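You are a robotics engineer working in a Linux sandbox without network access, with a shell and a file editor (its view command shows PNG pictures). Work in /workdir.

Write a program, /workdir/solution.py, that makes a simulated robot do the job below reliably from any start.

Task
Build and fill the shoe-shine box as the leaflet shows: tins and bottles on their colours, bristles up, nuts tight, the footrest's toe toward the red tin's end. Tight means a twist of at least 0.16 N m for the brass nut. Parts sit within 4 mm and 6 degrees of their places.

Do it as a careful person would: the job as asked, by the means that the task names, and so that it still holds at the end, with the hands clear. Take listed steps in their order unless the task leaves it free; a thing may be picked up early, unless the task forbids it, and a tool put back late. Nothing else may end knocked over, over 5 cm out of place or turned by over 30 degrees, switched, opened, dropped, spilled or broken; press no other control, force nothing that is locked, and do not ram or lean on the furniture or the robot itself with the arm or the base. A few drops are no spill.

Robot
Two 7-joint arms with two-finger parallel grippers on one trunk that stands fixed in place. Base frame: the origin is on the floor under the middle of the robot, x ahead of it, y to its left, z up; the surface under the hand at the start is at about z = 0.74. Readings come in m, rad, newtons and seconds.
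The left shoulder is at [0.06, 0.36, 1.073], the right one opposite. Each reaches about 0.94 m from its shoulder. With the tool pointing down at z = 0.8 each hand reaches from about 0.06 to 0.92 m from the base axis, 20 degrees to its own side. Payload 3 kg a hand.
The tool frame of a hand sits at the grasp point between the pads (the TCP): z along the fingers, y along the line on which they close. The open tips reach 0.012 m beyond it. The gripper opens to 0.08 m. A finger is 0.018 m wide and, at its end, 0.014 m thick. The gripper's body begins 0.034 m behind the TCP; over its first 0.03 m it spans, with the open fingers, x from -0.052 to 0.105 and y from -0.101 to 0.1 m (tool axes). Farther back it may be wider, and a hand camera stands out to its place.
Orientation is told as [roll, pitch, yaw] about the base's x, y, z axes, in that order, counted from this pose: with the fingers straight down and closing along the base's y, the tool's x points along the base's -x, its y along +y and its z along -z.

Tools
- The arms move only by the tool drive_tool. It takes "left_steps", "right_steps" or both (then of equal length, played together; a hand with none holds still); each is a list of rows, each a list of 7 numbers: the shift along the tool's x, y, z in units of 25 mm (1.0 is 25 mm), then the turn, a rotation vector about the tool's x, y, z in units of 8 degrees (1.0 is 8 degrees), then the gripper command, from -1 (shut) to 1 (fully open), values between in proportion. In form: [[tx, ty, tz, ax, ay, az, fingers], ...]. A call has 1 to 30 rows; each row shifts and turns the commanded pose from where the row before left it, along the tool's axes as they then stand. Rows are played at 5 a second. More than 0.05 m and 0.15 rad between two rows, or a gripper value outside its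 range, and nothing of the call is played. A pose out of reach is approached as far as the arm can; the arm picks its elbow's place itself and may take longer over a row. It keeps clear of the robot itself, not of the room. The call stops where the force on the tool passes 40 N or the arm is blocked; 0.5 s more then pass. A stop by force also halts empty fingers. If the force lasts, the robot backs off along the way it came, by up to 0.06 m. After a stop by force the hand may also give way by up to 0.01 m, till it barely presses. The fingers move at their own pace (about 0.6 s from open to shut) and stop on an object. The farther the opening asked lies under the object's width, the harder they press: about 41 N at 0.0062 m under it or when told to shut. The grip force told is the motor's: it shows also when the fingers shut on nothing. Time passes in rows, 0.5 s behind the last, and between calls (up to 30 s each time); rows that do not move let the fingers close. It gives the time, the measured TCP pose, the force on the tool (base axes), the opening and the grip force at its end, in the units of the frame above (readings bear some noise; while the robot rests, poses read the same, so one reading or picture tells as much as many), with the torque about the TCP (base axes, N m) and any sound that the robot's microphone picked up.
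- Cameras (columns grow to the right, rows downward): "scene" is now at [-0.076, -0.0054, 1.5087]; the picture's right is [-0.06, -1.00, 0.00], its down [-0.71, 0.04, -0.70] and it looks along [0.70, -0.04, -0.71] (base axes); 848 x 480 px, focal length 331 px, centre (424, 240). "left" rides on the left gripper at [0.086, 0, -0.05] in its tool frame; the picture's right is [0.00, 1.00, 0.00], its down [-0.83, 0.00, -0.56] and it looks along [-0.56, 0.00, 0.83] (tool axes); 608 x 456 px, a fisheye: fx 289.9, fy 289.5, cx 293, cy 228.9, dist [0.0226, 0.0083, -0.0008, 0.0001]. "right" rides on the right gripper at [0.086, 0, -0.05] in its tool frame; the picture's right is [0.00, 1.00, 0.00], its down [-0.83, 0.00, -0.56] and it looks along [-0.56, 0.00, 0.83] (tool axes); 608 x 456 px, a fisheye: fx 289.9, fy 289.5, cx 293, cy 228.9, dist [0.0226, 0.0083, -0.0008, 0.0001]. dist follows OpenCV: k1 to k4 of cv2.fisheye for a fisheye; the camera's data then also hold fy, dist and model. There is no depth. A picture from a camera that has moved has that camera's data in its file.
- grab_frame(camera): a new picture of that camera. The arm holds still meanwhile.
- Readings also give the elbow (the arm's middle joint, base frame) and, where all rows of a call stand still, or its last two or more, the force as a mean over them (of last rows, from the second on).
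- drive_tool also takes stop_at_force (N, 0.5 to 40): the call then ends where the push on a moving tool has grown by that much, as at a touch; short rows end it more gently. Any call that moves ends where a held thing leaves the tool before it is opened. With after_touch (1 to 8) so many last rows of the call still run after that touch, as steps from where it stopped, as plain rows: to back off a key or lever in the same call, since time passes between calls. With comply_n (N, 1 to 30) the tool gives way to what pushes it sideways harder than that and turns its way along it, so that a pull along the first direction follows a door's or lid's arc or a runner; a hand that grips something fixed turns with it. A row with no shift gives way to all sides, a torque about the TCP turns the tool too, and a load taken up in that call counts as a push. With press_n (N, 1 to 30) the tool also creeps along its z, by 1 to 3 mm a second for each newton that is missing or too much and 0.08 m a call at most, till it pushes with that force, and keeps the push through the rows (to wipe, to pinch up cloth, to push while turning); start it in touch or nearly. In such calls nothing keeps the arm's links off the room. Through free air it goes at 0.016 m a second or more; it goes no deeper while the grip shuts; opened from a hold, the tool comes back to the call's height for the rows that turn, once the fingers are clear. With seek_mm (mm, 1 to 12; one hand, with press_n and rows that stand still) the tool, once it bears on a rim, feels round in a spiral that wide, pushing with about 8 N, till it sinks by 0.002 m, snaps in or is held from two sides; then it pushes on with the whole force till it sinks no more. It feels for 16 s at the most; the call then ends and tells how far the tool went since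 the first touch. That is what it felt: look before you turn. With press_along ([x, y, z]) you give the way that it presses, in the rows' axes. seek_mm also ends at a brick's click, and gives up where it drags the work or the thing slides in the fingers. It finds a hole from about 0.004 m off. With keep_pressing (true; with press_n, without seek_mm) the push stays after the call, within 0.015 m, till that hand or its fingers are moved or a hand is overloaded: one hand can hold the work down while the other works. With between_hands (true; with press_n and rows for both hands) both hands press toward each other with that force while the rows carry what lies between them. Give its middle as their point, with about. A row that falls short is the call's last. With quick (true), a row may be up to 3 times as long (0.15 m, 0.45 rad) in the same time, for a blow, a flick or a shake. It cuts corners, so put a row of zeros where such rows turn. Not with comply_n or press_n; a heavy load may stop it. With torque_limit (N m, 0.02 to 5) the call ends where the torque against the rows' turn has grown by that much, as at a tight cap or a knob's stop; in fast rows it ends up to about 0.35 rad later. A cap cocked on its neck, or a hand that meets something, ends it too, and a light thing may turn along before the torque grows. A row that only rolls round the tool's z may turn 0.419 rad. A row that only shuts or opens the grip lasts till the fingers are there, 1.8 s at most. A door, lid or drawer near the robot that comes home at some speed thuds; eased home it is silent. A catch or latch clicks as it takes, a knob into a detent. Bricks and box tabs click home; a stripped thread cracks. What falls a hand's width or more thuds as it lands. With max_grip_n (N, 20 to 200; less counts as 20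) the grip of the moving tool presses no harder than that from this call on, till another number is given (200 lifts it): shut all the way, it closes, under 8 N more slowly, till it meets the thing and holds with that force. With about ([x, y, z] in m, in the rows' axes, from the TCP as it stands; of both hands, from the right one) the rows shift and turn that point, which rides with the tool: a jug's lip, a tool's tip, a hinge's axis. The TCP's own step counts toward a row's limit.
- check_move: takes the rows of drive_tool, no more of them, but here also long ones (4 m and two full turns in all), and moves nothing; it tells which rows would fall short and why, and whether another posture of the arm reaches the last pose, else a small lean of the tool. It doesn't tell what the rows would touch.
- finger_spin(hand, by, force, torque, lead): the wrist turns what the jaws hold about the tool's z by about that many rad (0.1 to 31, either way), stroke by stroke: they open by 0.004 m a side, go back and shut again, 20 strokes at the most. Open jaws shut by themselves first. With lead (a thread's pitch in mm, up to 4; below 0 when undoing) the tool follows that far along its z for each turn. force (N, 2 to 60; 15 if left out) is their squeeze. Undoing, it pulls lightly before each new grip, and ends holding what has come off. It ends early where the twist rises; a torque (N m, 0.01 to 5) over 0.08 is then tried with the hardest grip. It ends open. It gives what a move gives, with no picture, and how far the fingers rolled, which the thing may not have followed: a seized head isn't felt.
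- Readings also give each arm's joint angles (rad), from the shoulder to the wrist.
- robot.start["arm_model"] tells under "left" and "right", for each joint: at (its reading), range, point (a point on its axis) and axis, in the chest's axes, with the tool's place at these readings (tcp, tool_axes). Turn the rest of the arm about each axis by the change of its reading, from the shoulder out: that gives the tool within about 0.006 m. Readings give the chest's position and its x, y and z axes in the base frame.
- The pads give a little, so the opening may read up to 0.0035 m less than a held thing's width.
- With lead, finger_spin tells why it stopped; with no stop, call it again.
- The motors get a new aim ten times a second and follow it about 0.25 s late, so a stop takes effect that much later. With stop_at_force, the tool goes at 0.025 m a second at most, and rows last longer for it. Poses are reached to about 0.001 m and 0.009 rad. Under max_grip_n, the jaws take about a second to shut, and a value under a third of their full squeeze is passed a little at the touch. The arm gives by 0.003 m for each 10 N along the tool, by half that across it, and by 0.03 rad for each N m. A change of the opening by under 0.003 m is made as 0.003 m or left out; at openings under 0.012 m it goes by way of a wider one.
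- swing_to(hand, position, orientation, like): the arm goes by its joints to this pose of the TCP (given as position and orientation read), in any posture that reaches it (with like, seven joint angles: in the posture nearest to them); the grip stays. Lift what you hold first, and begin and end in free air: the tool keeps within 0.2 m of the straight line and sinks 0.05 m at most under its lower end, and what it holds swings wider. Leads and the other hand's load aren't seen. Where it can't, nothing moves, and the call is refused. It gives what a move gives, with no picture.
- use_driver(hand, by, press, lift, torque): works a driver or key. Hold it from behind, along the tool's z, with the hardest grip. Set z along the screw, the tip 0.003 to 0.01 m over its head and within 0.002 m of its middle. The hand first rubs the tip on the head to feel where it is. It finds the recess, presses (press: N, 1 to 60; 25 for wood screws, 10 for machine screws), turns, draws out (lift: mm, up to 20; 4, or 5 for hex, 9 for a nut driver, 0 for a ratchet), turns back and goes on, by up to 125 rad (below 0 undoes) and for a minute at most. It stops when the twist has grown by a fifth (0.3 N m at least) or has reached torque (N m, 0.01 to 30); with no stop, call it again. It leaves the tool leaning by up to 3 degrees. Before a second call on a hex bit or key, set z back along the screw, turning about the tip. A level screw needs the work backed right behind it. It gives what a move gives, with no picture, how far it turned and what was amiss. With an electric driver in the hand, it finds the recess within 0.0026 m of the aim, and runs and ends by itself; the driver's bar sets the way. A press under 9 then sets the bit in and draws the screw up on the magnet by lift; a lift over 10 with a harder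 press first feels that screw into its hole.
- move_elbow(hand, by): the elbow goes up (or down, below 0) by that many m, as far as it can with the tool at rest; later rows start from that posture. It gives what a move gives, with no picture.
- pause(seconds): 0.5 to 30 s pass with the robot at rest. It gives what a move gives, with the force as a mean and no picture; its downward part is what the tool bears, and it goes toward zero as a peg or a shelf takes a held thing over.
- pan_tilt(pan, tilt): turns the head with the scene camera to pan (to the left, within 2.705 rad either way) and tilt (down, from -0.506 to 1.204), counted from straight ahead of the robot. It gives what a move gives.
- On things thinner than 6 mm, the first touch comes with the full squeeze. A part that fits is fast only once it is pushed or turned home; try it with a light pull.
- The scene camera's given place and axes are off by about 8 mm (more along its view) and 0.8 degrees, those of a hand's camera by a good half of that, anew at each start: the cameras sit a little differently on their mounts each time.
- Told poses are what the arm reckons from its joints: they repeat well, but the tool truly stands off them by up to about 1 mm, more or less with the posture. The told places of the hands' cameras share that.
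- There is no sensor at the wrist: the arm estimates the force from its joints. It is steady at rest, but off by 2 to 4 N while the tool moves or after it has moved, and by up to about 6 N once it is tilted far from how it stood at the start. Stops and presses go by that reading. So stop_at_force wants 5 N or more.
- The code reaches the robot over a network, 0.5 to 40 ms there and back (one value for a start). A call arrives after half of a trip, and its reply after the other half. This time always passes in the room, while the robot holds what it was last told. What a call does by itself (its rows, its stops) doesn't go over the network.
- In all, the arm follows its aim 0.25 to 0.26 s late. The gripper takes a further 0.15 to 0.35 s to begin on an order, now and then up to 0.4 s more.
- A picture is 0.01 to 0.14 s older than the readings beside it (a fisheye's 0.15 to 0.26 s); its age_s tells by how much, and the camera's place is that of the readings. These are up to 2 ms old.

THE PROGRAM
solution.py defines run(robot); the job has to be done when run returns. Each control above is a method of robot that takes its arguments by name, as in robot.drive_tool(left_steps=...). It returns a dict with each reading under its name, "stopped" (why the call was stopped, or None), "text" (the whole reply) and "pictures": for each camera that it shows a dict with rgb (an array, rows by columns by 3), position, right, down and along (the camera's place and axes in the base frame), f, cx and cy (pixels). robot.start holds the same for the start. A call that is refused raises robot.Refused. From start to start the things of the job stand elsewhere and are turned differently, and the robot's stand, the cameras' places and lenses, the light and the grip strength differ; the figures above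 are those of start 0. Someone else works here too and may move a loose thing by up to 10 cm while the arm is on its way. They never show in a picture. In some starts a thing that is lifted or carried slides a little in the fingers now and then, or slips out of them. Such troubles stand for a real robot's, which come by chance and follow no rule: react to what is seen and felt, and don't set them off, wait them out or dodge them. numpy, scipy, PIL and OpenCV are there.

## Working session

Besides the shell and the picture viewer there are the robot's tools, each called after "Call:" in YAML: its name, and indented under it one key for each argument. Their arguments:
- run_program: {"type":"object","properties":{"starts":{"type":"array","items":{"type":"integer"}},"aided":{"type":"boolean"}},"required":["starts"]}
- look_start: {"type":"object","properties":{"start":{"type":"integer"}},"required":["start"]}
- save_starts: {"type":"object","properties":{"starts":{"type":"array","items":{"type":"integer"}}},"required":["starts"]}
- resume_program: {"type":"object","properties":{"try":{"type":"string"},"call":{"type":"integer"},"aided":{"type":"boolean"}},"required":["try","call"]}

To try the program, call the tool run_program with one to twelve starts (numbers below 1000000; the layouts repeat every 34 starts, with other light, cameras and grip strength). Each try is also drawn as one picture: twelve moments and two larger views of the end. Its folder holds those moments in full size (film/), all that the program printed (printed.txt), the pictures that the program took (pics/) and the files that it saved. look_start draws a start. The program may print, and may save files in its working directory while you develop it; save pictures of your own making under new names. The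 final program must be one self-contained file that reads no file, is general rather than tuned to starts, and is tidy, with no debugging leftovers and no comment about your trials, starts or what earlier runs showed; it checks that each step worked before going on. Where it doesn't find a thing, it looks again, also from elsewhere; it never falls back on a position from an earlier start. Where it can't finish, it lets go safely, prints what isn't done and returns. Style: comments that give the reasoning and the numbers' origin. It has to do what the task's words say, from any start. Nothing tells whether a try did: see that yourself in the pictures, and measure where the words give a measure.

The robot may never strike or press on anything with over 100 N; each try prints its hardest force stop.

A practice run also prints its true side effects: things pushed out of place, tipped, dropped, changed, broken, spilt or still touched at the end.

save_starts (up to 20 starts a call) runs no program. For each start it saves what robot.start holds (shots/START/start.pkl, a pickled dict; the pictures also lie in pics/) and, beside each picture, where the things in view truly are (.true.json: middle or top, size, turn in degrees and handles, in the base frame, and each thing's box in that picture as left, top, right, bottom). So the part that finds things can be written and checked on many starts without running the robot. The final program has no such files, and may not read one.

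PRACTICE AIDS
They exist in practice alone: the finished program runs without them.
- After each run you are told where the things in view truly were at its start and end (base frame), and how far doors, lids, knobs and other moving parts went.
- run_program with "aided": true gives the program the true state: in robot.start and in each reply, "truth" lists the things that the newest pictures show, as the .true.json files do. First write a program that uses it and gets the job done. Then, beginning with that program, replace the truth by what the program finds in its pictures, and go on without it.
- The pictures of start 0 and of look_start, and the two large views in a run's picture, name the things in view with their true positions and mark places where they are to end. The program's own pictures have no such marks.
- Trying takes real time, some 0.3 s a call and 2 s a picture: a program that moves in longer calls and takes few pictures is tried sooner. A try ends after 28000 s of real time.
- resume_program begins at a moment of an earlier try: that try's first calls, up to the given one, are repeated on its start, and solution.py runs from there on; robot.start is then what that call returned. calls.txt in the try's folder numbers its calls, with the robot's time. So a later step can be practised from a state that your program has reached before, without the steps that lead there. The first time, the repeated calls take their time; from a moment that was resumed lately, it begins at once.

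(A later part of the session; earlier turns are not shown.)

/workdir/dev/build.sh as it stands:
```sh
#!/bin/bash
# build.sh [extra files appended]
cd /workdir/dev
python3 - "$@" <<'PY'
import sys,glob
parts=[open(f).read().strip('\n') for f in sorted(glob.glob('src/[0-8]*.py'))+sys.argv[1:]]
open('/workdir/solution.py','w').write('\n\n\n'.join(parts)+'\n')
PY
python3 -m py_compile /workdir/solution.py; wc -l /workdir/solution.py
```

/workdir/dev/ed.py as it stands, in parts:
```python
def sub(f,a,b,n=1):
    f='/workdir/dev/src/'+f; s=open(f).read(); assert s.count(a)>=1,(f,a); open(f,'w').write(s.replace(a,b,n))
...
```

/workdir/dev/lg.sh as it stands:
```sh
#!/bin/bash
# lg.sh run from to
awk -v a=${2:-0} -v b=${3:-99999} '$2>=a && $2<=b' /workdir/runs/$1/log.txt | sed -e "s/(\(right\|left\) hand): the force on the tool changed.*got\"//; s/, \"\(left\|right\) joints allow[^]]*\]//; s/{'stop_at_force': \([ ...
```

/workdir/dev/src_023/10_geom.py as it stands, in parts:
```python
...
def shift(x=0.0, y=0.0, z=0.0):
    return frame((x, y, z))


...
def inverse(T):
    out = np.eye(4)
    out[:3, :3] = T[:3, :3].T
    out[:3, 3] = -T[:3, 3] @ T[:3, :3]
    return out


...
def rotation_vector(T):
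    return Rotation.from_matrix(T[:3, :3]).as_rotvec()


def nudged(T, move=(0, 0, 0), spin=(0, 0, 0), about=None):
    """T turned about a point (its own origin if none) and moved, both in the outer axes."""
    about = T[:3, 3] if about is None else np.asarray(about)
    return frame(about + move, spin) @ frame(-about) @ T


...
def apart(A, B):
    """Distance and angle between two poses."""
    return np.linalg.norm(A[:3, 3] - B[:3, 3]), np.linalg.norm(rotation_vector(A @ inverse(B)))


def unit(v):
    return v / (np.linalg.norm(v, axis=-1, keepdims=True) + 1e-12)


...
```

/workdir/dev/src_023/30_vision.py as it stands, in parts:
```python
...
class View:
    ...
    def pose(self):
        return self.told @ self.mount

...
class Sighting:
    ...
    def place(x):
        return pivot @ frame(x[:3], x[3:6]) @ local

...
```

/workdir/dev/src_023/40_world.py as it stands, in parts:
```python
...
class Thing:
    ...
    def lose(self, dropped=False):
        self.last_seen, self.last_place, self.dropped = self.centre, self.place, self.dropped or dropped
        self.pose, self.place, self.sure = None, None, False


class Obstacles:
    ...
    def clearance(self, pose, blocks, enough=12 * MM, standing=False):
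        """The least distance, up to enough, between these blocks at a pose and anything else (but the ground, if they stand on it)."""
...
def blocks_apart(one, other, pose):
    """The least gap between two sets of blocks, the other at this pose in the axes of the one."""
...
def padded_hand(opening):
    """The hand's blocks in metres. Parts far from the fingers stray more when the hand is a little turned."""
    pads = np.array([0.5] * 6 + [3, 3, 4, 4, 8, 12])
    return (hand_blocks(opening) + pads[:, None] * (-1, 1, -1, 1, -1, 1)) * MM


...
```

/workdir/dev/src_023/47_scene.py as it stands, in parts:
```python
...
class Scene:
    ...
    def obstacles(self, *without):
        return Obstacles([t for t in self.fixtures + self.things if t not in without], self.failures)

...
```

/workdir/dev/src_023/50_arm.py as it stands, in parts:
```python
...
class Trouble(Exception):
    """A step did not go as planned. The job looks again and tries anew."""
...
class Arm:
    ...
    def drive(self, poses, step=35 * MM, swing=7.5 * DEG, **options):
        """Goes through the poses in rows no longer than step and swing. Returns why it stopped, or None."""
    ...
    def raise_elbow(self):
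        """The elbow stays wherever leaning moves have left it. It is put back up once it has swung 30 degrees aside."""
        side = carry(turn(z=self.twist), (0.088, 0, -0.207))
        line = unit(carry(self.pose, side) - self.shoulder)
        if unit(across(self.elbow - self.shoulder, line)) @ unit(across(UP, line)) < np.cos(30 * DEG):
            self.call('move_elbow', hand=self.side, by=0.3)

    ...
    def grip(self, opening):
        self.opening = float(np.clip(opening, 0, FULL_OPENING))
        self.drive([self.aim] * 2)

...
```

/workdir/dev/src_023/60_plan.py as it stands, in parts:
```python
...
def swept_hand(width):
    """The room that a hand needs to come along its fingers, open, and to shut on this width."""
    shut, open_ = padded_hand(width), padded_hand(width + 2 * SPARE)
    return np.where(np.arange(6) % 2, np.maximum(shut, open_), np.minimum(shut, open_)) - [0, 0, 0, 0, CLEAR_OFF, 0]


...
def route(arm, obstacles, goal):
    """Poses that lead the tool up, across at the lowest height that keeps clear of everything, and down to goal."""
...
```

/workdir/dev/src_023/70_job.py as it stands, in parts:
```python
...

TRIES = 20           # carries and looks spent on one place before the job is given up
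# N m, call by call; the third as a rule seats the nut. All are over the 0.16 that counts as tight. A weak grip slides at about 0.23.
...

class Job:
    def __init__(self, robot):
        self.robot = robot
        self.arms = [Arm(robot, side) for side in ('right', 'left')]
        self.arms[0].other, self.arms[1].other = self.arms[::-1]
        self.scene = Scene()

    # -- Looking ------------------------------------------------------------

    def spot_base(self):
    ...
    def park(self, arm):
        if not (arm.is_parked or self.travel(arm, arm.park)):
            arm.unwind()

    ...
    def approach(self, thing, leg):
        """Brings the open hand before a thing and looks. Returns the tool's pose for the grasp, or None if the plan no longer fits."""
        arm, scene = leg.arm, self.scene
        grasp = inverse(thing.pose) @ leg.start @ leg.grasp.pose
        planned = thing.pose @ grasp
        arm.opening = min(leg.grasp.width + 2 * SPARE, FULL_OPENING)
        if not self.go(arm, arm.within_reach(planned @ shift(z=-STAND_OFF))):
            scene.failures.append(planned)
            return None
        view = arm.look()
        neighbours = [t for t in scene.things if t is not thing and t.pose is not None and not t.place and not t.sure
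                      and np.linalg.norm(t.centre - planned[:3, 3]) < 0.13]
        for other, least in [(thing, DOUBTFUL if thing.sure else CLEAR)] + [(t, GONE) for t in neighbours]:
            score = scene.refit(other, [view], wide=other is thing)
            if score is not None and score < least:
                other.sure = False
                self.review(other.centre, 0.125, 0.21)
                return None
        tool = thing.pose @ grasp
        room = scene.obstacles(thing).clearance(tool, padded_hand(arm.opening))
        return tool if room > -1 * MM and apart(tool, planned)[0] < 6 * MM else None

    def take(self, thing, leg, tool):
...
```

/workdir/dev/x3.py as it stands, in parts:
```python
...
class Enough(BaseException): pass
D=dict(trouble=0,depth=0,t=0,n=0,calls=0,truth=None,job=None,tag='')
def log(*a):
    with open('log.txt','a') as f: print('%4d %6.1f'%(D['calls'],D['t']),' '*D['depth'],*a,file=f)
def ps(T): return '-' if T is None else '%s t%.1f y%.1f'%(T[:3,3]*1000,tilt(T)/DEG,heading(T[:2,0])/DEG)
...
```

Call:
run_program:
  starts: [1,4]
  aided: true

```text
start 1: the program ran to its end; ended at 2156 s after 811 calls; force stops 0; side effects: none; picture: runs/024_start1/film.png
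truly, at the start (base frame, m): side board middle [0.54, 0.26, 0.773], turned -90.0 degrees; end board middle [0.66, 0.215, 0.821], turned -90.0 degrees; side board middle [0.59, 0.26, 0.773], turned -90.0 degrees; end board middle [0.745, 0.315, 0.821], turned -90.0 degrees; pale divider middle [0.49, 0.26, 0.768], turned -90.0 degrees; small black polish tin middle [0.633, -0.233, 0.763], turned 93.0 degrees; small brown polish tin middle [0.587, -0.343, 0.763], turned -94.0 degrees; small red polish tin middle [0.554, -0.425, 0.763], turned 47.0 degrees; white lotion bottle middle [0.489, -0.224, 0.791], turned -162.0 degrees; blue lotion bottle middle [0.74, -0.305, 0.791], turned -90.0 degrees; round dauber middle [0.785, -0.444, 0.781], turned -113.0 degrees; buffing brush middle [0.74, -0.415, 0.768], turned -90.0 degrees; bridge board middle [0.495, -0.04, 0.769], turned -90.0 degrees; cast footrest middle [0.655, -0.381, 0.778], turned -90.0 degrees; brass nut middle [0.503, -0.346, 0.76], turned -131.0 degrees; brass nut middle [0.49, -0.44, 0.763], turned -90.0 degrees
truly, at the end (base frame, m): side board middle [0.58, -0.04, 0.788], turned -90.0 degrees; end board middle [0.656, 0.088, 0.836], turned 180.0 degrees; side board middle [0.732, -0.04, 0.788], turned -90.0 degrees; end board middle [0.655, -0.167, 0.836], turned 180.0 degrees; pale divider middle [0.655, -0.04, 0.783], turned -90.0 degrees; small black polish tin middle [0.633, -0.233, 0.763], turned 93.0 degrees; small brown polish tin middle [0.587, -0.343, 0.763], turned -94.0 degrees; small red polish tin middle [0.618, -0.113, 0.778], turned -27.0 degrees; white lotion bottle middle [0.489, -0.224, 0.791], turned -162.0 degrees; blue lotion bottle middle [0.74, -0.305, 0.791], turned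 -90.0 degrees; round dauber middle [0.785, -0.444, 0.781], turned -113.0 degrees; buffing brush middle [0.693, -0.106, 0.783], turned -90.0 degrees; bridge board middle [0.656, -0.04, 0.884], turned -90.0 degrees; cast footrest middle [0.656, -0.041, 0.902], turned -90.0 degrees; brass nut middle [0.655, -0.167, 0.899], turned -130.0 degrees; brass nut middle [0.656, 0.088, 0.899], turned -116.0 degrees
Trying again: dropped for practice.
Trying again: dropped for practice.
Trying again: dropped for practice.
Trying again: the side board did not come up with the hand.
Trying again: dropped for practice.
Trying again: the left arm was stopped: stopped in row 4 (left hand): the held thing left the tool; the commanded pose is now the measured one.
Trying again: dropped for practice.
Not done: brown tin, black tin, dauber, blue bottle, white bottle.

start 4: the program ran to its end; ended at 2076 s after 690 calls; force stops 0; side effects: shine end on the floor; picture: runs/024_start4/film.png
truly, at the start (base frame, m): side board middle [0.54, 0.16, 0.773], turned -90.0 degrees; end board middle [0.66, 0.115, 0.821], turned -90.0 degrees; side board middle [0.59, 0.16, 0.773], turned -90.0 degrees; end board middle [0.745, 0.215, 0.821], turned -90.0 degrees; pale divider middle [0.49, 0.16, 0.768], turned -90.0 degrees; small black polish tin middle [0.569, -0.329, 0.763], turned 83.0 degrees; small brown polish tin middle [0.565, -0.443, 0.763], turned -90.0 degrees; small red polish tin middle [0.565, -0.531, 0.763], turned -90.0 degrees; white lotion bottle middle [0.74, -0.345, 0.791], turned -90.0 degrees; blue lotion bottle middle [0.74, -0.405, 0.791], turned -90.0 degrees; round dauber middle [0.463, -0.371, 0.781], turned 118.0 degrees; buffing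 brush middle [0.754, -0.485, 0.768], turned 93.0 degrees; bridge board middle [0.495, -0.14, 0.769], turned -90.0 degrees; cast footrest middle [0.655, -0.481, 0.778], turned -90.0 degrees; brass nut middle [0.495, -0.418, 0.76], turned 98.0 degrees; brass nut middle [0.498, -0.514, 0.76], turned -134.0 degrees
truly, at the end (base frame, m): side board middle [0.731, -0.081, 0.782], turned -55.0 degrees; end board middle [0.491, 0.107, 0.006], turned -100.0 degrees; side board middle [0.59, 0.16, 0.773], turned -90.0 degrees; end board middle [0.745, 0.215, 0.821], turned -90.0 degrees; pale divider middle [0.655, -0.14, 0.783], turned -90.0 degrees; small black polish tin middle [0.569, -0.329, 0.763], turned 83.0 degrees; small brown polish tin middle [0.565, -0.443, 0.763], turned -90.0 degrees; small red polish tin middle [0.619, -0.213, 0.778], turned -4.0 degrees; white lotion bottle middle [0.74, -0.345, 0.791], turned -90.0 degrees; blue lotion bottle middle [0.74, -0.405, 0.791], turned -90.0 degrees; round dauber middle [0.463, -0.371, 0.781], turned 118.0 degrees; buffing brush middle [0.658, -0.346, 0.766], turned -11.0 degrees; bridge board middle [0.495, -0.14, 0.769], turned -90.0 degrees; cast footrest middle [0.655, -0.481, 0.778], turned -90.0 degrees; brass nut middle [0.495, -0.418, 0.76], turned 98.0 degrees; brass nut middle [0.498, -0.514, 0.76], turned -134.0 degrees
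Trying again: dropped for practice.
Trying again: dropped for practice.
Trying again: the left arm was stopped: stopped in row 1 (right hand): the held thing left the tool; the commanded pose is now the measured one.
Trying again: the brush has slid so that the other hand has no room.
Trying again: the right arm was stopped: stopped in row 24 (right hand): the held thing left the tool; the commanded pose is now the measured one.
Trying again: dropped for practice.
Not done: brown tin, black tin, brush, dauber, blue bottle, white bottle, side board, side board, end board, end board, bridge, nut, nut, footrest.
```

```bash
cd /workdir/dev; W=200 ./lg.sh 024_start4 200 2100 | grep -v " look \| base \| side [0-9]\|refit\|elbow" | cut -c1-200 | head -150
```

```text
 92 204.6 hold red tin 2 0.32 [0.3 -0. 0.7] [0.3 0.1 0. ] before err[-1. -0.2 1. ] after err[-1.1 -0.5 0.3] T0 Y-4.0
 92 204.6 lower right [-37.3 -72.9 0.1] t0.1 y67.4 0.0070 False
 98 214.9 * drive_tool F7 row 8 } [-1.3, 0.1, 0.8] 0.0503
 98 214.9 -> 0.0011
 105 220.8 carry brush right c0.6 g[0. 0. 17.] l-0 place
 114 242.1 DROP brush 2.9 [-84.6 -399.5 56.6] t122.0 y-179.9
 119 255.5 TROUBLE carry dropped for practice
 119 255.5 free right
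 122 261.0 hunt brush 0.2700
 122 261.0 review [-84.9 -398.1 0. ] 0.1450 0.2700
 132 280.4 found brush [-81.3 -387. -12.3] t3.0 y4.4 0.65 err[-1.8 -0.7 1.9] T0 Y5.0
 132 280.4 search took 6 leaflet [166.8 59. -21.4] t0.2 y-2.5
 132 280.4 review [-80.8 -387.7 3.9] 0.0700 0.1900
 142 306.1 carry brush right c0.7 g[0. 0. 17.] l-0 place
 150 320.3 set_down right [35.7 -65.7 -0.2] t0.1 y90.2 P:brush
 152 326.5 * drive_tool {} {'stopped': 'stopped in row 1 (right hand): the held thing left the tool'} [0.9, 0.6, -1.0] 0.08
 152 326.5 TROUBLE set_down the left arm was stopped: stopped in row 1 (right hand): the held thing left the tool
 153 328.0 TROUBLE carry the left arm was stopped: stopped in row 1 (right hand): the held thing left the tool
 153 328.0 free right
 156 333.7 hunt brush 0.2700
 156 333.7 review [35.4 -65.7 0. ] 0.1450 0.2700
 165 350.0 found brush [47.4 -67. 25.3] t116.0 y91.4 0.76 err[-0.1 -0.6 -1.8] T118 Y91.0
 165 350.0 search took 9 leaflet [166.8 59. -21.4] t0.2 y-2.5
 165 350.0 review [61.9 -66.6 18.2] 0.0700 0.1900
 175 394.5 carry brush right c2.1 g[-0. 3.8 13.9] l-180 via [-82.5 -385.7 18.7] t116.5 y-9.9
 183 429.7 free right
 185 433.6 * drive_tool F7 row 9 } [0.0, -0.1, 1.5] 0.0397
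 187 437.8 hunt brush 0.2700
 187 437.8 review [-84.2 -400.5 0. ] 0.1450 0.2700
 197 455.4 found brush [-80. -380.8 0.4] t93.5 y-10.1 0.58 err[-1.9 -0.7 -0.6] T95 Y-10.0
 197 455.4 search took 62 leaflet [166.8 59. -21.4] t0.2 y-2.5
 197 455.4 review [-82.9 -396.7 -0.6] 0.0700 0.1900
 207 504.3 carry brush right c2.2 g[0. 0.7 16.1] l172 via [7.8 -189.1 9. ] t94.2 y-10.0
 215 539.9 free right
 217 543.7 * drive_tool F7 row 9 } [0.0, -0.4, 0.9] 0.0331
 219 547.8 hunt brush 0.2200
 219 547.8 review [4.2 -205.4 0. ] 0.1450 0.2200
 229 567.1 found brush [6. -192.4 0.9] t94.2 y-10.0 0.58 err[-0.8 -1.3 -0.3] T95 Y-10.0
 229 567.1 search took 7 leaflet [166.8 59. -21.4] t0.2 y-2.5
 229 567.1 review [3.2 -208.3 -0.3] 0.0700 0.1900
 239 603.4 carry brush right c10.6 g[-32. 5. 16.2] l-90 via [-108. -12.5 150.3] t64.8 y143.6
 246 622.8 hand_over brush right c10.6 g[-32. 5. 16.2] l-90 via [-108. -12.5 150.3] t64.8 y143.6
 254 639.5 hold brush 2 0.63 [-0.2 -0.6 0.2] [-0.1 0.8 -0.5] before err[-2.4 1.6 -0.6] after err[-2.1 2.1 -1. ] T65 Y143.0
 259 644.6 hold brush 2 0.58 [-1.2 -0.3 0.8] [-0. -0.1 -0. ] before err[-2.1 2.2 -0.3] after err[-2.9 3.4 -0.8] T65 Y143.0
 263 654.8 TROUBLE hand_over the brush has slid so that the other hand has no room
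 264 656.2 put_back brush right c10.6 g[-32. 5. 16.2] l-90 via [-108. -12.5 150.3] t64.8 y143.6 [8.4 -191.8 1.4] t95.3 y-10.0
 265 657.1 set_down right [8.4 -191.8 1.4] t95.3 y-10.0
 274 678.5 hold brush 2 0.54 [0.7 -1. -0.6] [0. 0.4 -0.1] before err[3.3 -0.8 -0.6] after err[2.2 -1.6 -0.6] T95 Y-10.0
 274 678.5 lower right [8.4 -191.8 1.4] t95.3 y-10.0 0.0160 False
 279 688.3 -> -0.0005
 286 694.2 TROUBLE carry the brush has slid so that the other hand has no room
 286 694.2 free right
 289 700.7 free left
 292 706.0 review [2.8 -207.4 -0.4] 0.0700 0.1900
 304 747.7 SKIP brush
 304 747.7 carry divider right c0.3 g[0. 0. 24.] l-0 place
 312 766.7 DROP divider inf -
 312 766.7 set_down right [-0.6 0.1 -0.3] t0.1 y90.1 P:divider
 319 786.6 hold divider 2 0.68 [-0.1 -0.1 0.2] [0.6 -0.1 -0.3] before err[-0.3 -0.8 -0.8] after err[-0.1 -0.6 -1. ] T1 Y-90.0
 319 786.6 lower right [0.3 0. -0.2] t0.2 y90.0 0.0160 False
 327 796.1 hold divider 2 0.71 [0.3 0.2 -0.3] [-0.1 0.8 0.2] before err[0.6 -0.4 -0.8] after err[0.4 -0.8 -0.5] T1 Y-90.0
 328 799.5 * drive_tool F7 row 6 } [-0.4, -0.3, 1.8] 0.0061
 328 799.5 -> 0.0011
 335 805.0 carry side board right c0.0 g[0. 0. 28.] l-0 place
 344 826.5 DROP side board inf -
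 344 826.5 set_down right [76.3 -0.1 -0.3] t0.2 y90.0 P:side board
 345 836.2 * drive_tool {} {'stopped': 'stopped in row 24 (right hand): the held thing left the tool', 'heard': 'thud'} [0.0, 1.2, -0.8] 0.0
 345 836.2 TROUBLE set_down the right arm was stopped: stopped in row 24 (right hand): the held thing left the tool
 346 837.8 TROUBLE carry the right arm was stopped: stopped in row 24 (right hand): the held thing left the tool
 346 837.8 free right
 349 843.5 hunt side board 0.2700
 349 843.5 review [63.5 19.3 0. ] 0.1450 0.2700
 358 859.3 found side board [92.4 69.7 22. ] t108.9 y-55.2 0.72 err[-0.2 -0.2 -0.8] T65 Y-55.0
 358 859.3 search took 15 leaflet [166.8 59. -21.4] t0.2 y-2.5
 358 859.3 review [75.8 58.8 15.2] 0.0700 0.1900
 367 894.6 carry side board right c11.4 g[105. 10.3 21. ] l-90 via [-79.3 -1.3 139.5] t27.1 y-168.6
 370 903.0 review [-63.7 300.2 7.2] 0.1250 0.2100
 379 953.3 review [75.8 58.6 14.8] 0.1250 0.2100
 389 1001.4 carry side board right c11.5 g[105. 10.3 21. ] l-90 via [-79.3 -1.3 139.5] t27.1 y-168.6
 392 1009.6 review [75.7 58.6 14.6] 0.1250 0.2100
 401 1055.8 SKIP side board
 401 1055.8 carry side board right c10.1 g[105. 10.3 21. ] l-90 via [-51.1 -0.9 143.8] t25.2 y-175.3
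 404 1064.0 review [75.6 58.5 14.8] 0.1250 0.2100
 414 1111.9 review [-63.8 299.8 7.1] 0.1250 0.2100
 423 1161.2 review [75.9 58.6 15.3] 0.1250 0.2100
 433 1209.2 carry side board right c9.7 g[105. 10.3 21. ] l-90 via [-51.1 -0.9 143.8] t25.2 y-175.3
 436 1217.5 review [75.8 58.5 14.5] 0.1250 0.2100
 445 1264.4 SKIP side board
 445 1264.4 carry end board right c0.5 g[-30. 0. 103.] l-0 place
 452 1278.5 DROP end board 3.0 [-175. 274.9 89.4] t179.9 y-90.0
 456 1294.3 * drive_tool {'stop_at_force': 15} {'stopped': None, 'heard': 'thud, thud'} [1.2, -0.5, -0.4] 0.0498
 457 1295.6 * drive_tool {} {'stopped': None, 'heard': 'thud'} [0.1, -0.3, -0.9] 0.0498
 459 1297.8 TROUBLE carry dropped for practice
 459 1297.8 free right
 462 1303.3 hunt end board 0.2700
 462 1303.3 review [-174.9 305.5 0. ] 0.1450 0.2700
 471 1321.1 found end board - 
 471 1321.1 search took 90 leaflet [166.8 59. -21.4] t0.2 y-2.5
 471 1321.1 review [-130. 240. -14.] 0.1450 0.2700
 481 1369.9 found end board - 
 481 1369.9 search took 159 leaflet [166.8 59. -21.4] t0.2 y-2.5
 481 1369.9 review [-130. 480. -14.] 0.1450 0.2700
 493 1427.1 found end board - 
 493 1427.1 search took 8 leaflet [166.8 59. -21.4] t0.2 y-2.5
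 493 1427.1 review [-130. 0. -14.] 0.1450 0.2700
 503 1456.4 found end board - 
 503 1456.4 search took 11 leaflet [166.8 59. -21.4] t0.2 y-2.5
 503 1456.4 review [130. 240. -14.] 0.1450 0.2700
 512 1486.3 found end board - 
 512 1486.3 search took 8 leaflet [166.8 59. -21.4] t0.2 y-2.5
 512 1486.3 review [130. 480. -14.] 0.1450 0.2700
 521 1512.0 found end board - 
 521 1512.0 search took 7 leaflet [166.8 59. -21.4] t0.2 y-2.5
 521 1512.0 review [130. 0. -14.] 0.1450 0.2700
 531 1539.9 found end board - 
 531 1539.9 search took 9 leaflet [166.8 59. -21.4] t0.2 y-2.5
 531 1539.9 review [-130. -240. -14.] 0.1450 0.2700
 542 1575.1 found end board - 
 542 1575.1 search took 10 leaflet [166.8 59. -21.4] t0.2 y-2.5
 542 1575.1 review [130. -240. -14.] 0.1450 0.2700
 552 1606.2 found end board - 
 552 1606.2 search took 8 leaflet [166.8 59. -21.4] t0.2 y-2.5
 552 1606.2 review [-130. -480. -14.] 0.1450 0.2700
 562 1635.7 found end board - 
 562 1635.7 search took 6 leaflet [166.8 59. -21.4] t0.2 y-2.5
 562 1635.7 review [130. -480. -14.] 0.1450 0.2700
 571 1661.8 found end board - 
 571 1661.8 search took 6 leaflet [166.8 59. -21.4] t0.2 y-2.5
 571 1661.8 hunt end board 0.2200
 571 1661.8 review [-174.9 305.5 0. ] 0.1450 0.2200
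 581 1694.7 found end board - 
 581 1694.7 search took 94 leaflet [166.8 59. -21.4] t0.2 y-2.5
 581 1694.7 review [-130. 240. -14.] 0.1450 0.2200
 592 1744.5 found end board - 
 592 1744.5 search took 117 leaflet [166.8 59. -21.4] t0.2 y-2.5
 592 1744.5 review [-130. 480. -14.] 0.1450 0.2200
 604 1805.4 found end board - 
 604 1805.4 search took 7 leaflet [166.8 59. -21.4] t0.2 y-2.5
 604 1805.4 review [-130. 0. -14.] 0.1450 0.2200
 606 1819.7 * drive_tool {} {'stopped': None, 'left hand out of reach, approached as far as the arm can': 'row 10 (row 10: joint 1 at its end (1 is at the shoulder); short by 0.015 m and 0.035 rad)'} 
 606 1819.7 NOTRAVEL left [-174.1 -25.5 134.6] t165.0 y30.0 [-170.7 49.1 135.6] t168.0 y38.2 [164. -81. -91. 109. -92. 92. -50.]
 606 1819.7 unwind
 619 1857.0 found end board - 
 619 1857.0 search took 10 leaflet [166.8 59. -21.4] t0.2 y-2.5
 619 1857.0 review [130. 240. -14.] 0.1450 0.2200
 628 1885.3 found end board - 
 628 1885.3 search took 7 leaflet [166.8 59. -21.4] t0.2 y-2.5
 628 1885.3 review [130. 480. -14.] 0.1450 0.2200
 638 1912.3 found end board - 
 638 1912.3 search took 6 leaflet [166.8 59. -21.4] t0.2 y-2.5
```

```bash
cd /workdir/dev; W=150 ./lg.sh 024_start1 100 2100 | grep "DROP\|carry\|found\|TROUBLE\|hand_over\|put_back\|search" | cut -c1-170 | head -80
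```

```text
 51 118.2 found red tin [-99.2 -385. -13.9] t0.1 y-0.2 0.48 err[1.7 -0. 0.2] T0 Y47.0
 51 118.2 search took 1 leaflet [187.1 72.4 -20.6] t0.2 y-1.3
 51 118.2 carry red tin right c0.9 g[0. 0. 21.] l-0 place
 59 135.0 DROP red tin 1.4 [-142. -250. 62.9] t119.9 y180.0
 64 148.4 TROUBLE carry dropped for practice
 77 174.0 found red tin [-181.4 -251.2 -14. ] t0.1 y-0.1 0.46 err[0.6 -1.2 0.2] T0 Y7.0
 77 174.0 search took 5 leaflet [187.1 72.4 -20.6] t0.2 y-1.3
 77 174.0 carry red tin left c1.4 g[0. 0. 23.] l-10 place
 106 231.9 carry brush right c1.5 g[0. 0. 17.] l10 place
 121 265.4 found brush [86.8 -374.4 -13.9] t0.1 y-89.5 0.44 err[1.8 0.6 0.3] T0 Y-90.0
 121 265.4 search took 2 leaflet [187.1 72.4 -20.6] t0.2 y-1.3
 121 265.4 carry brush right c1.4 g[0. 0. 17.] l10 place
 130 287.6 DROP brush 5.7 [-109.5 -380.6 66.4] t121.5 y143.4
 136 305.1 TROUBLE carry dropped for practice
 149 333.1 found brush [-88.8 -363.4 -14. ] t0.1 y-35.4 0.52 err[1.2 -1.4 0.2] T0 Y144.0
 149 333.1 search took 78 leaflet [187.1 72.4 -20.6] t0.2 y-1.3
 149 333.1 carry brush right c1.7 g[0. 0. 19.] l-0 place
 191 426.4 carry divider right c0.3 g[0. 0. 24.] l-0 place
 200 448.2 DROP divider inf -
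 226 488.4 carry side board right c0.4 g[0. 0. 28.] l-10 place
 234 507.7 DROP side board 4.2 [-115. -250.1 15. ] t170.1 y-90.0
 242 529.0 TROUBLE carry dropped for practice
 256 554.5 found nut - 
 256 554.5 found side board [-109.3 -248.6 -11.6] t56.6 y-92.2 0.62 err[1.1 0. -0.1] T57 Y-92.0
 256 554.5 search took 16 leaflet [187.1 72.4 -20.6] t0.2 y-1.3
 256 554.5 carry side board left c0.7 g[-45. 0. 28.] l-10 place
 269 603.4 carry side board left c0.8 g[-60. 0. 28.] l-0 place
 309 696.4 carry side board left c5.2 g[-15. 7.1 36.5] l0 via [-66.9 332.7 -3.6] t56.9 y-170.0
 318 732.4 TROUBLE carry the side board did not come up with the hand
 333 766.7 found side board [-137.5 -249.3 -9.8] t91.7 y90.6 0.67 err[-1.5 1. 0.6] T90 Y-90.0
 333 766.7 search took 12 leaflet [187.1 72.4 -20.6] t0.2 y-1.3
 343 815.2 carry side board right c4.2 g[15. 10.3 21. ] l-180 via [-115.4 -16.8 145.2] t64.4 y166.6
 351 835.7 hand_over side board right c4.2 g[15. 10.3 21. ] l-180 via [-115.4 -16.8 145.2] t64.4 y166.6
 399 921.8 carry end board left c0.5 g[30. 0. 96.] l10 place
 409 943.7 DROP end board 0.0 [-175. 274.9 82.4] t170.1 y90.0
 416 959.8 TROUBLE carry dropped for practice
 429 985.2 found end board [-167.2 304.1 -7.7] t90.1 y90.4 0.73 err[0.8 -0.5 0.1] T90 Y-90.0
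 429 985.2 search took 10 leaflet [187.1 72.4 -20.6] t0.2 y-1.3
 429 985.2 carry end board left c0.5 g[30. 0. 96.] l10 place
 473 1095.4 carry end board left c8.7 g[0. 10.4 129.8] l-0 via [-115. 350. -14.] t0.0 y0.0
 481 1123.7 TROUBLE set_down the left arm was stopped: stopped in row 4 (left hand): the held thing left the tool
 482 1125.2 TROUBLE carry the left arm was stopped: stopped in row 4 (left hand): the held thing left the tool
 495 1150.7 found end board [-74.5 285.4 3. ] t90.1 y86.8 0.71 err[1.4 -0.4 -0.2] T90 Y-93.0
 495 1150.7 search took 9 leaflet [187.1 72.4 -20.6] t0.2 y-1.3
 505 1185.7 carry end board left c8.7 g[0. 10. 129.] l-0 via [-85. 335. -14.] t0.0 y0.0
 538 1268.4 carry end board left c0.2 g[30. 0. 96.] l-0 place
 574 1331.3 carry bridge left c1.0 g[0. 0. 20.] l-0 place
 608 1388.3 carry nut right c1.1 g[0. 0. 15.] l-0 place
 616 1410.0 DROP nut 1.4 [-162. -250. 46.9] t119.9 y180.0
 621 1424.1 TROUBLE carry dropped for practice
 634 1449.4 found nut [-144.3 -250.5 2.4] t178.1 y0.0 0.58 err[0.9 -0.4 0.4] T180 Y-21.0
 634 1449.4 search took 5 leaflet [187.1 72.4 -20.6] t0.2 y-1.3
 634 1449.4 carry nut right c1.3 g[0. 0. 15.] l-0 place
 695 1762.2 carry nut right c8.0 g[0. 0. 1.] l165 via [-100.7 -7.9 279.3] t84.7 y-10.5
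 702 1793.8 hand_over nut right c8.0 g[0. 0. 1.] l165 via [-100.7 -7.9 279.3] t84.7 y-10.5
 766 2062.8 carry footrest right c0.0 g[0. 0. 21.] l-0 place
 774 2082.8 DROP footrest inf -
```

```bash
cd /workdir/dev; W=200 ./lg.sh 024_start4 843 1010 | grep -v "refit \(black\|brown\|blue\|white\|nut\|dauber\|footrest\)" | cut -c1-190 | head -70; cat lib.py | head -80
```

```text
 349 843.5 hunt side board 0.2700
 349 843.5 review [63.5 19.3 0. ] 0.1450 0.2700
 352 847.2 look 74 right gap 80.0 q7 -55 model -60 bend 68 q56 [-21. 75.] elb [-81. -66. -63.] miss 0.8 0.4
 355 852.5 look 75 right gap 80.0 q7 37 model 35 bend 41 q56 [-16. 43.] elb [-107. -56. 15.] miss 0.6 0.2
 358 859.3 look 76 right gap 80.0 q7 -105 model -113 bend 65 q56 [-2. 68.] elb [-93. -65. -57.] miss 0.8 0.4
 358 859.3 base [0.2 -0.4 -0.2] [0.2 -1.3 0.4]
 358 859.3 found side board [92.4 69.7 22. ] t108.9 y-55.2 0.72 err[-0.2 -0.2 -0.8] T65 Y-55.0
 358 859.3 search took 15 leaflet [166.8 59. -21.4] t0.2 y-2.5
 358 859.3 review [75.8 58.8 15.2] 0.0700 0.1900
 361 882.3 look 77 right gap 80.0 q7 -75 model -83 bend 52 q56 [-28. 59.] elb [-61. -77. -35.] miss 0.8 0.2
 364 888.5 look 78 right gap 80.0 q7 35 model 35 bend 42 q56 [-12. 44.] elb [-85. -35. -18.] miss 1.1 0.2
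 367 894.6 look 79 right gap 80.0 q7 -85 model -97 bend 36 q56 [8. 43.] elb [-71. -92. -20.] miss 0.7 0.2
 367 894.6 base [0.3 -0.6 -0.2] [-0. -2.2 0.1]
 367 894.6 refit side board 0.72 d[0.2 -0. -0.4] a2.0 err[0. -0.2 -1.2] T65 Y-55.0
 367 894.6 carry side board right c11.4 g[105. 10.3 21. ] l-90 via [-79.3 -1.3 139.5] t27.1 y-168.6
 370 903.0 look 80 right gap 52.1 q7 -85 model -99 bend 13 q56 [-29. 16.] elb [-41. -51. -2.] miss 0.6 0.3
 370 903.0 refit side board 0.79 d[-0.2 -0.2 0. ] a2.9 err[-0.2 -0.4 -1.2] T65 Y-55.0
 370 903.0 review [-63.7 300.2 7.2] 0.1250 0.2100
 373 940.1 look 81 right gap 80.0 q7 -81 model -91 bend 51 q56 [-32. 59.] elb [-21. -101. -40.] miss 0.9 0.3
 376 946.3 look 82 right gap 80.0 q7 29 model 26 bend 41 q56 [-17. 43.] elb [-56. -77. -18.] miss 1.5 0.1
 379 953.3 look 83 right gap 80.0 q7 -116 model -132 bend 43 q56 [-4. 52.] elb [-23. -128. -54.] miss 1.2 0.2
 379 953.3 base [1.4 -0.2 0.5] [-0.5 -0.2 -0.2]
 379 953.3 refit side board 0.77 d[-0.1 -0.3 -0.2] a0.3 err[1.2 -0.2 0.1] T0 Y-90.0
 379 953.3 refit end board 0.75 d[1.1 -0.3 0.2] a0.2 err[1.1 -0.3 0.2] T0 Y-90.0
 379 953.3 review [75.8 58.6 14.8] 0.1250 0.2100
 380 984.6 elbow right
 383 989.1 look 84 right gap 80.0 q7 -84 model -83 bend 54 q56 [-12. 57.] elb [-87. -40. -34.] miss 1.3 0.1
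 386 995.3 look 85 right gap 80.0 q7 24 model 35 bend 43 q56 [7. 44.] elb [-115. 8. -22.] miss 1.7 0.2
 389 1001.4 look 86 right gap 80.0 q7 -100 model -97 bend 37 q56 [33. 49.] elb [-90. -21. -1.] miss 1.7 0.1
 389 1001.4 base [0.4 -0.6 -0.2] [-0.4 -2.2 0. ]
 389 1001.4 refit side board 0.72 d[0.5 -0.4 0.3] a2.1 err[0.3 -0.8 -0.9] T65 Y-55.0
 389 1001.4 carry side board right c11.5 g[105. 10.3 21. ] l-90 via [-79.3 -1.3 139.5] t27.1 y-168.6
 392 1009.6 look 87 right gap 52.1 q7 -108 model -99 bend 12 q56 [5. 12.] elb [-56. 8. 1.] miss 2.0 0.1
 392 1009.6 refit side board 0.78 d[-0.6 0.4 -0.5] a2.3 err[-0.3 -0.4 -1.4] T65 Y-55.0
 392 1009.6 review [75.7 58.6 14.6] 0.1250 0.2100
import glob, os, pickle, sys, time
for _f in sorted(glob.glob('/workdir/dev/src/[0-8]*.py')):
    exec(compile(open(_f).read(), _f, 'exec'))
from vis0 import load, sheet
from explib import rot_of
np.set_printoptions(suppress=True, linewidth=200, precision=3)
def overlay(view, items, zoom=3, crop=None, others=(), gamma=0.7, size=None):
    pts=[Sighting(view,s,T,others,3) for s,T in items]
    allp=np.vstack([p.pixels for p in pts])
    if crop is None:
        if len(allp)==0: return np.zeros((10,10,3),np.uint8)
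        lo=allp.min(0)-12; hi=allp.max(0)+12
    else: lo,hi=np.array(crop[:2],float),np.array(crop[2:],float)
    if size:
        c=(lo+hi)/2; zoom=min(size[0]/(hi-lo)[0],size[1]/(hi-lo)[1]); lo=c-np.array(size)/zoom/2; hi=c+np.array(size)/zoom/2
    w,h=np.round((hi-lo)*zoom).astype(int)
    A=np.array([[zoom,0,-lo[0]*zoom],[0,zoom,-lo[1]*zoom]])
    im=cv2.warpAffine(view.rgb,A,(int(w),int(h)),flags=cv2.INTER_CUBIC)
    im=(255*(np.clip(im,0,255)/255)**gamma).astype(np.uint8)
    for p in pts:
        for q,s in zip(p.pixels,p.silhouette):
            cv2.circle(im,tuple(np.round((q-lo)*zoom*16).astype(int).tolist()),20,(0,255,0) if s else (0,255,255),-1,cv2.LINE_AA,4)
    return im
def d6(d): return frame(d[:3],d[3:6])

def shapefit(build, par, free, obs, blur=(2,1.5,1.1,0.8,0.7,0.7), psd=2.0, verbose=True, maxpts=None):
    """obs: list of dict(view, key, T, others); blocks: obs with the same key share a pose nudge (sd given), same mkey share a mount nudge"""
    global spread, SKIN_STEP, circle
    sp0, ss0, ci0 = spread, SKIN_STEP, circle
    SKIN_STEP=1.0
    rec=[]
    def sp_rec(a,b,step):
        o=sp0(a,b,step); rec.append(len(o)); return o
    def ci_rec(r,x=0.,y=0.):
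        o=ci0(r,x,y); rec.append(len(o)); return o
    def sp_play(a,b,step):
        n=next(it); return a+(b-a)*((np.arange(n)+.5)/n)[:,None]
    def ci_play(r,x=0.,y=0.):
        n=next(it); an=np.arange(n)*2*np.pi/n; return np.c_[np.cos(an),np.sin(an)]*r*(1+(np.pi/n)**2/3)+(x,y)
    par=dict(par); p0=dict(par)
    keys={}
    for o in obs:
        for k in ('key','mkey'):
            if o.get(k) is not None: keys.setdefault(o[k],len(keys))
    nf=len(free); N=nf+6*len(keys); acc=np.zeros(N); sd=np.full(N,float(psd))
    for o in obs:
        if o.get('key') is not None: i=nf+6*keys[o['key']]; sd[i:i+6]=o['sd']
        if o.get('mkey') is not None: i=nf+6*keys[o['mkey']]; sd[i:i+6]=o['msd']
    for near in blur:
        rec.clear(); spread,circle=sp_rec,ci_rec; S=build(**par); D=[]
        for k in free:
            it=iter(rec); spread,circle=sp_play,ci_play
            D.append((build(**{**par,k:par[k]+0.01}).edges[:,:3]-S.edges[:,:3])/0.01)
        spread,circle=sp0,ci0
        look={}
        for i,e in enumerate(S.edges): look[e[:3].tobytes()]=i
        Js=[];O=[];C=[];W=[]
        for o in obs:
            v=o['view']; s=Sighting(v,S,o['T'],o.get('others',()),round(2.5*near+1))
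            if len(s.points)==0: continue
            idx=np.array([look[p.tobytes()] for p in s.points]); L=inverse(v.pose)@o['T']
            J=np.zeros((len(idx),N),np.float32)
            for j in range(nf): J[:,j]=np.sum((v.pixels(carry(L,s.points+D[j][idx]*0.01))-s.pixels)*s.normals,1)/0.01
            for j,e in enumerate(np.eye(6)*1e-5):
                if o.get('key') is not None: J[:,nf+6*keys[o['key']]+j]=s.moved(inverse(v.pose)@nudged(o['T'],e[:3],e[3:]))/1e-5
                if o.get('mkey') is not None: J[:,nf+6*keys[o['mkey']]+j]=s.moved(inverse(d6(e))@L)/1e-5
            Js.append(J*sd.astype(np.float32));O.append(s.offsets);C.append(s.clarity);W.append(s.weights)
        import scipy.sparse as sps
        J=sps.vstack([sps.csr_matrix(j) for j in Js]).astype(float).tocsr();O=np.vstack(O);C=np.vstack(C);W=np.concatenate(W); ch=np.zeros(N)
        for _ in range(15):
            m=O-(J@ch)[:,None]; pull=C*np.exp(-.5*(m/near)**2); pull*=(W/(pull.sum(1)+.25))[:,None]
            A=(J.T@J.multiply((pull.sum(1)/(4*near**2))[:,None])).toarray()+np.eye(N)
            ch=np.linalg.solve(A,J.T@(pull*O).sum(1)/(4*near**2)-acc)
        acc+=ch; d=ch*sd
        for j,k in enumerate(free): par[k]+=d[j]
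        done=set()
        for o in obs:
            if o.get('key') is not None and id(o['T']) not in done:
                done.add(id(o['T'])); e=d[nf+6*keys[o['key']]:][:6]; o['T'][:]=nudged(o['T'],e[:3],e[3:])
            if o.get('mkey') is not None and id(o['view'].mount) not in done:
```

```bash
cd /workdir/dev; python3 - <<'EOF'
import sys; sys.path.insert(0,'/workdir/dev')
from ed import *
sub('src/70_job.py','''class Job:
    def __init__''','''def with_room(seen, planned, room):
    """The tool's pose for a grasp as last seen or, failing room there, a little nearer to the planned one. None if neither has room.

    The pads take up 2.5 mm and 4 degrees, which is also how well one picture shows a part that lies askew.
    """
    move, spin = planned[:3, 3] - seen[:3, 3], rotation_vector(planned @ inverse(seen))
    eased = nudged(seen, *(unit(change) * min(np.linalg.norm(change), most) for change, most in ((move, 2.5 * MM), (spin, 4 * DEG))))
    return next((tool for tool in (seen, eased) if room(tool) > -1 * MM), None)


class Job:
    def __init__''')
sub('src/70_job.py','''        tool = thing.pose @ grasp
        room = scene.obstacles(thing).clearance(tool, padded_hand(arm.opening))
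        return tool if room > -1 * MM and apart(tool, planned)[0] < 6 * MM else None
''','''        if apart(thing.pose @ grasp, planned)[0] > 6 * MM:
            return None
        return with_room(thing.pose @ grasp, planned, lambda tool: scene.obstacles(thing).clearance(tool, padded_hand(arm.opening)))
''')
sub('src/70_job.py','''            tool = thing.pose @ grasp
            if blocks_apart(padded_hand(giver.gap), swept_hand(leg.then.grasp.width), inverse(giver.pose) @ tool) < 0:
                raise''','''            hands = padded_hand(giver.gap), swept_hand(leg.then.grasp.width)
            tool = with_room(thing.pose @ grasp, giver.pose @ inverse(leg.grasp.pose) @ grasp,
                             lambda tool: blocks_apart(*hands, inverse(giver.pose) @ tool))
            if tool is None:
                raise''')
sub('src/70_job.py','TRIES = 20 ','TRIES = 30 ')
EOF
cat > x8.py <<'EOF'
# practice only: lets parts go at random moments of their carry, to try the recovery
import random
MAXT,MAXTROUBLE=7000,70
PROB={'tin':.25,'bottle':.25,'dauber':.25,'brush':.4,'divider':.4,'board':.3,'bridge':.4,'nut':.3,'footrest':.4}
_init8=Job.__init__
def init8(j,robot):
    random.seed(int(np.asarray(robot.start['pictures']['scene']['rgb'],np.int64).sum())); D['dropped']=set(); _init8(j,robot)
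Job.__init__=init8
_set8=Job.set_down
def set8(j,a,pose,place=None):
    th=a.load
    if place and id(th) not in D['dropped']:
        D['dropped'].add(id(th))
        if random.random()<PROB[th.kind.split()[-1]]:
            over=shift(z=place.mouth+HOVER)@pose@inverse(a.hold); j.park(a.other); a.raise_elbow()
            way=route(a,j.scene.obstacles(th),over); share=min(1,random.uniform(.1,1.3))
            a.drive(way[:max(2,int(share*len(way)))],step=25*MM)
            log('DROP',th.kind,'%.2f'%share,ps(th.pose))
            th.lose(dropped=True); a.load=None
            a.grip(max(a.gap+.012,.02)); raise Trouble('dropped for practice')
    _set8(j,a,pose,place)
Job.set_down=set8
_hunt8=Job.hunt
def hunt8(j,th,d):
    _hunt8(j,th,d)
    if th.pose is None: raise Enough()
Job.hunt=hunt8
EOF
./build.sh x3.py x8.py
```

```text
2588 /workdir/solution.py
Traceback (most recent call last):
  File "<stdin>", line 3, in <module>
  File "/workdir/dev/ed.py", line 2, in sub
    f='/workdir/dev/src/'+f; s=open(f).read(); assert s.count(a)>=1,(f,a); open(f,'w').write(s.replace(a,b,n))
                               ~~~~^^^
FileNotFoundError: [Errno 2] No such file or directory: '/workdir/dev/src/src/70_job.py'
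```

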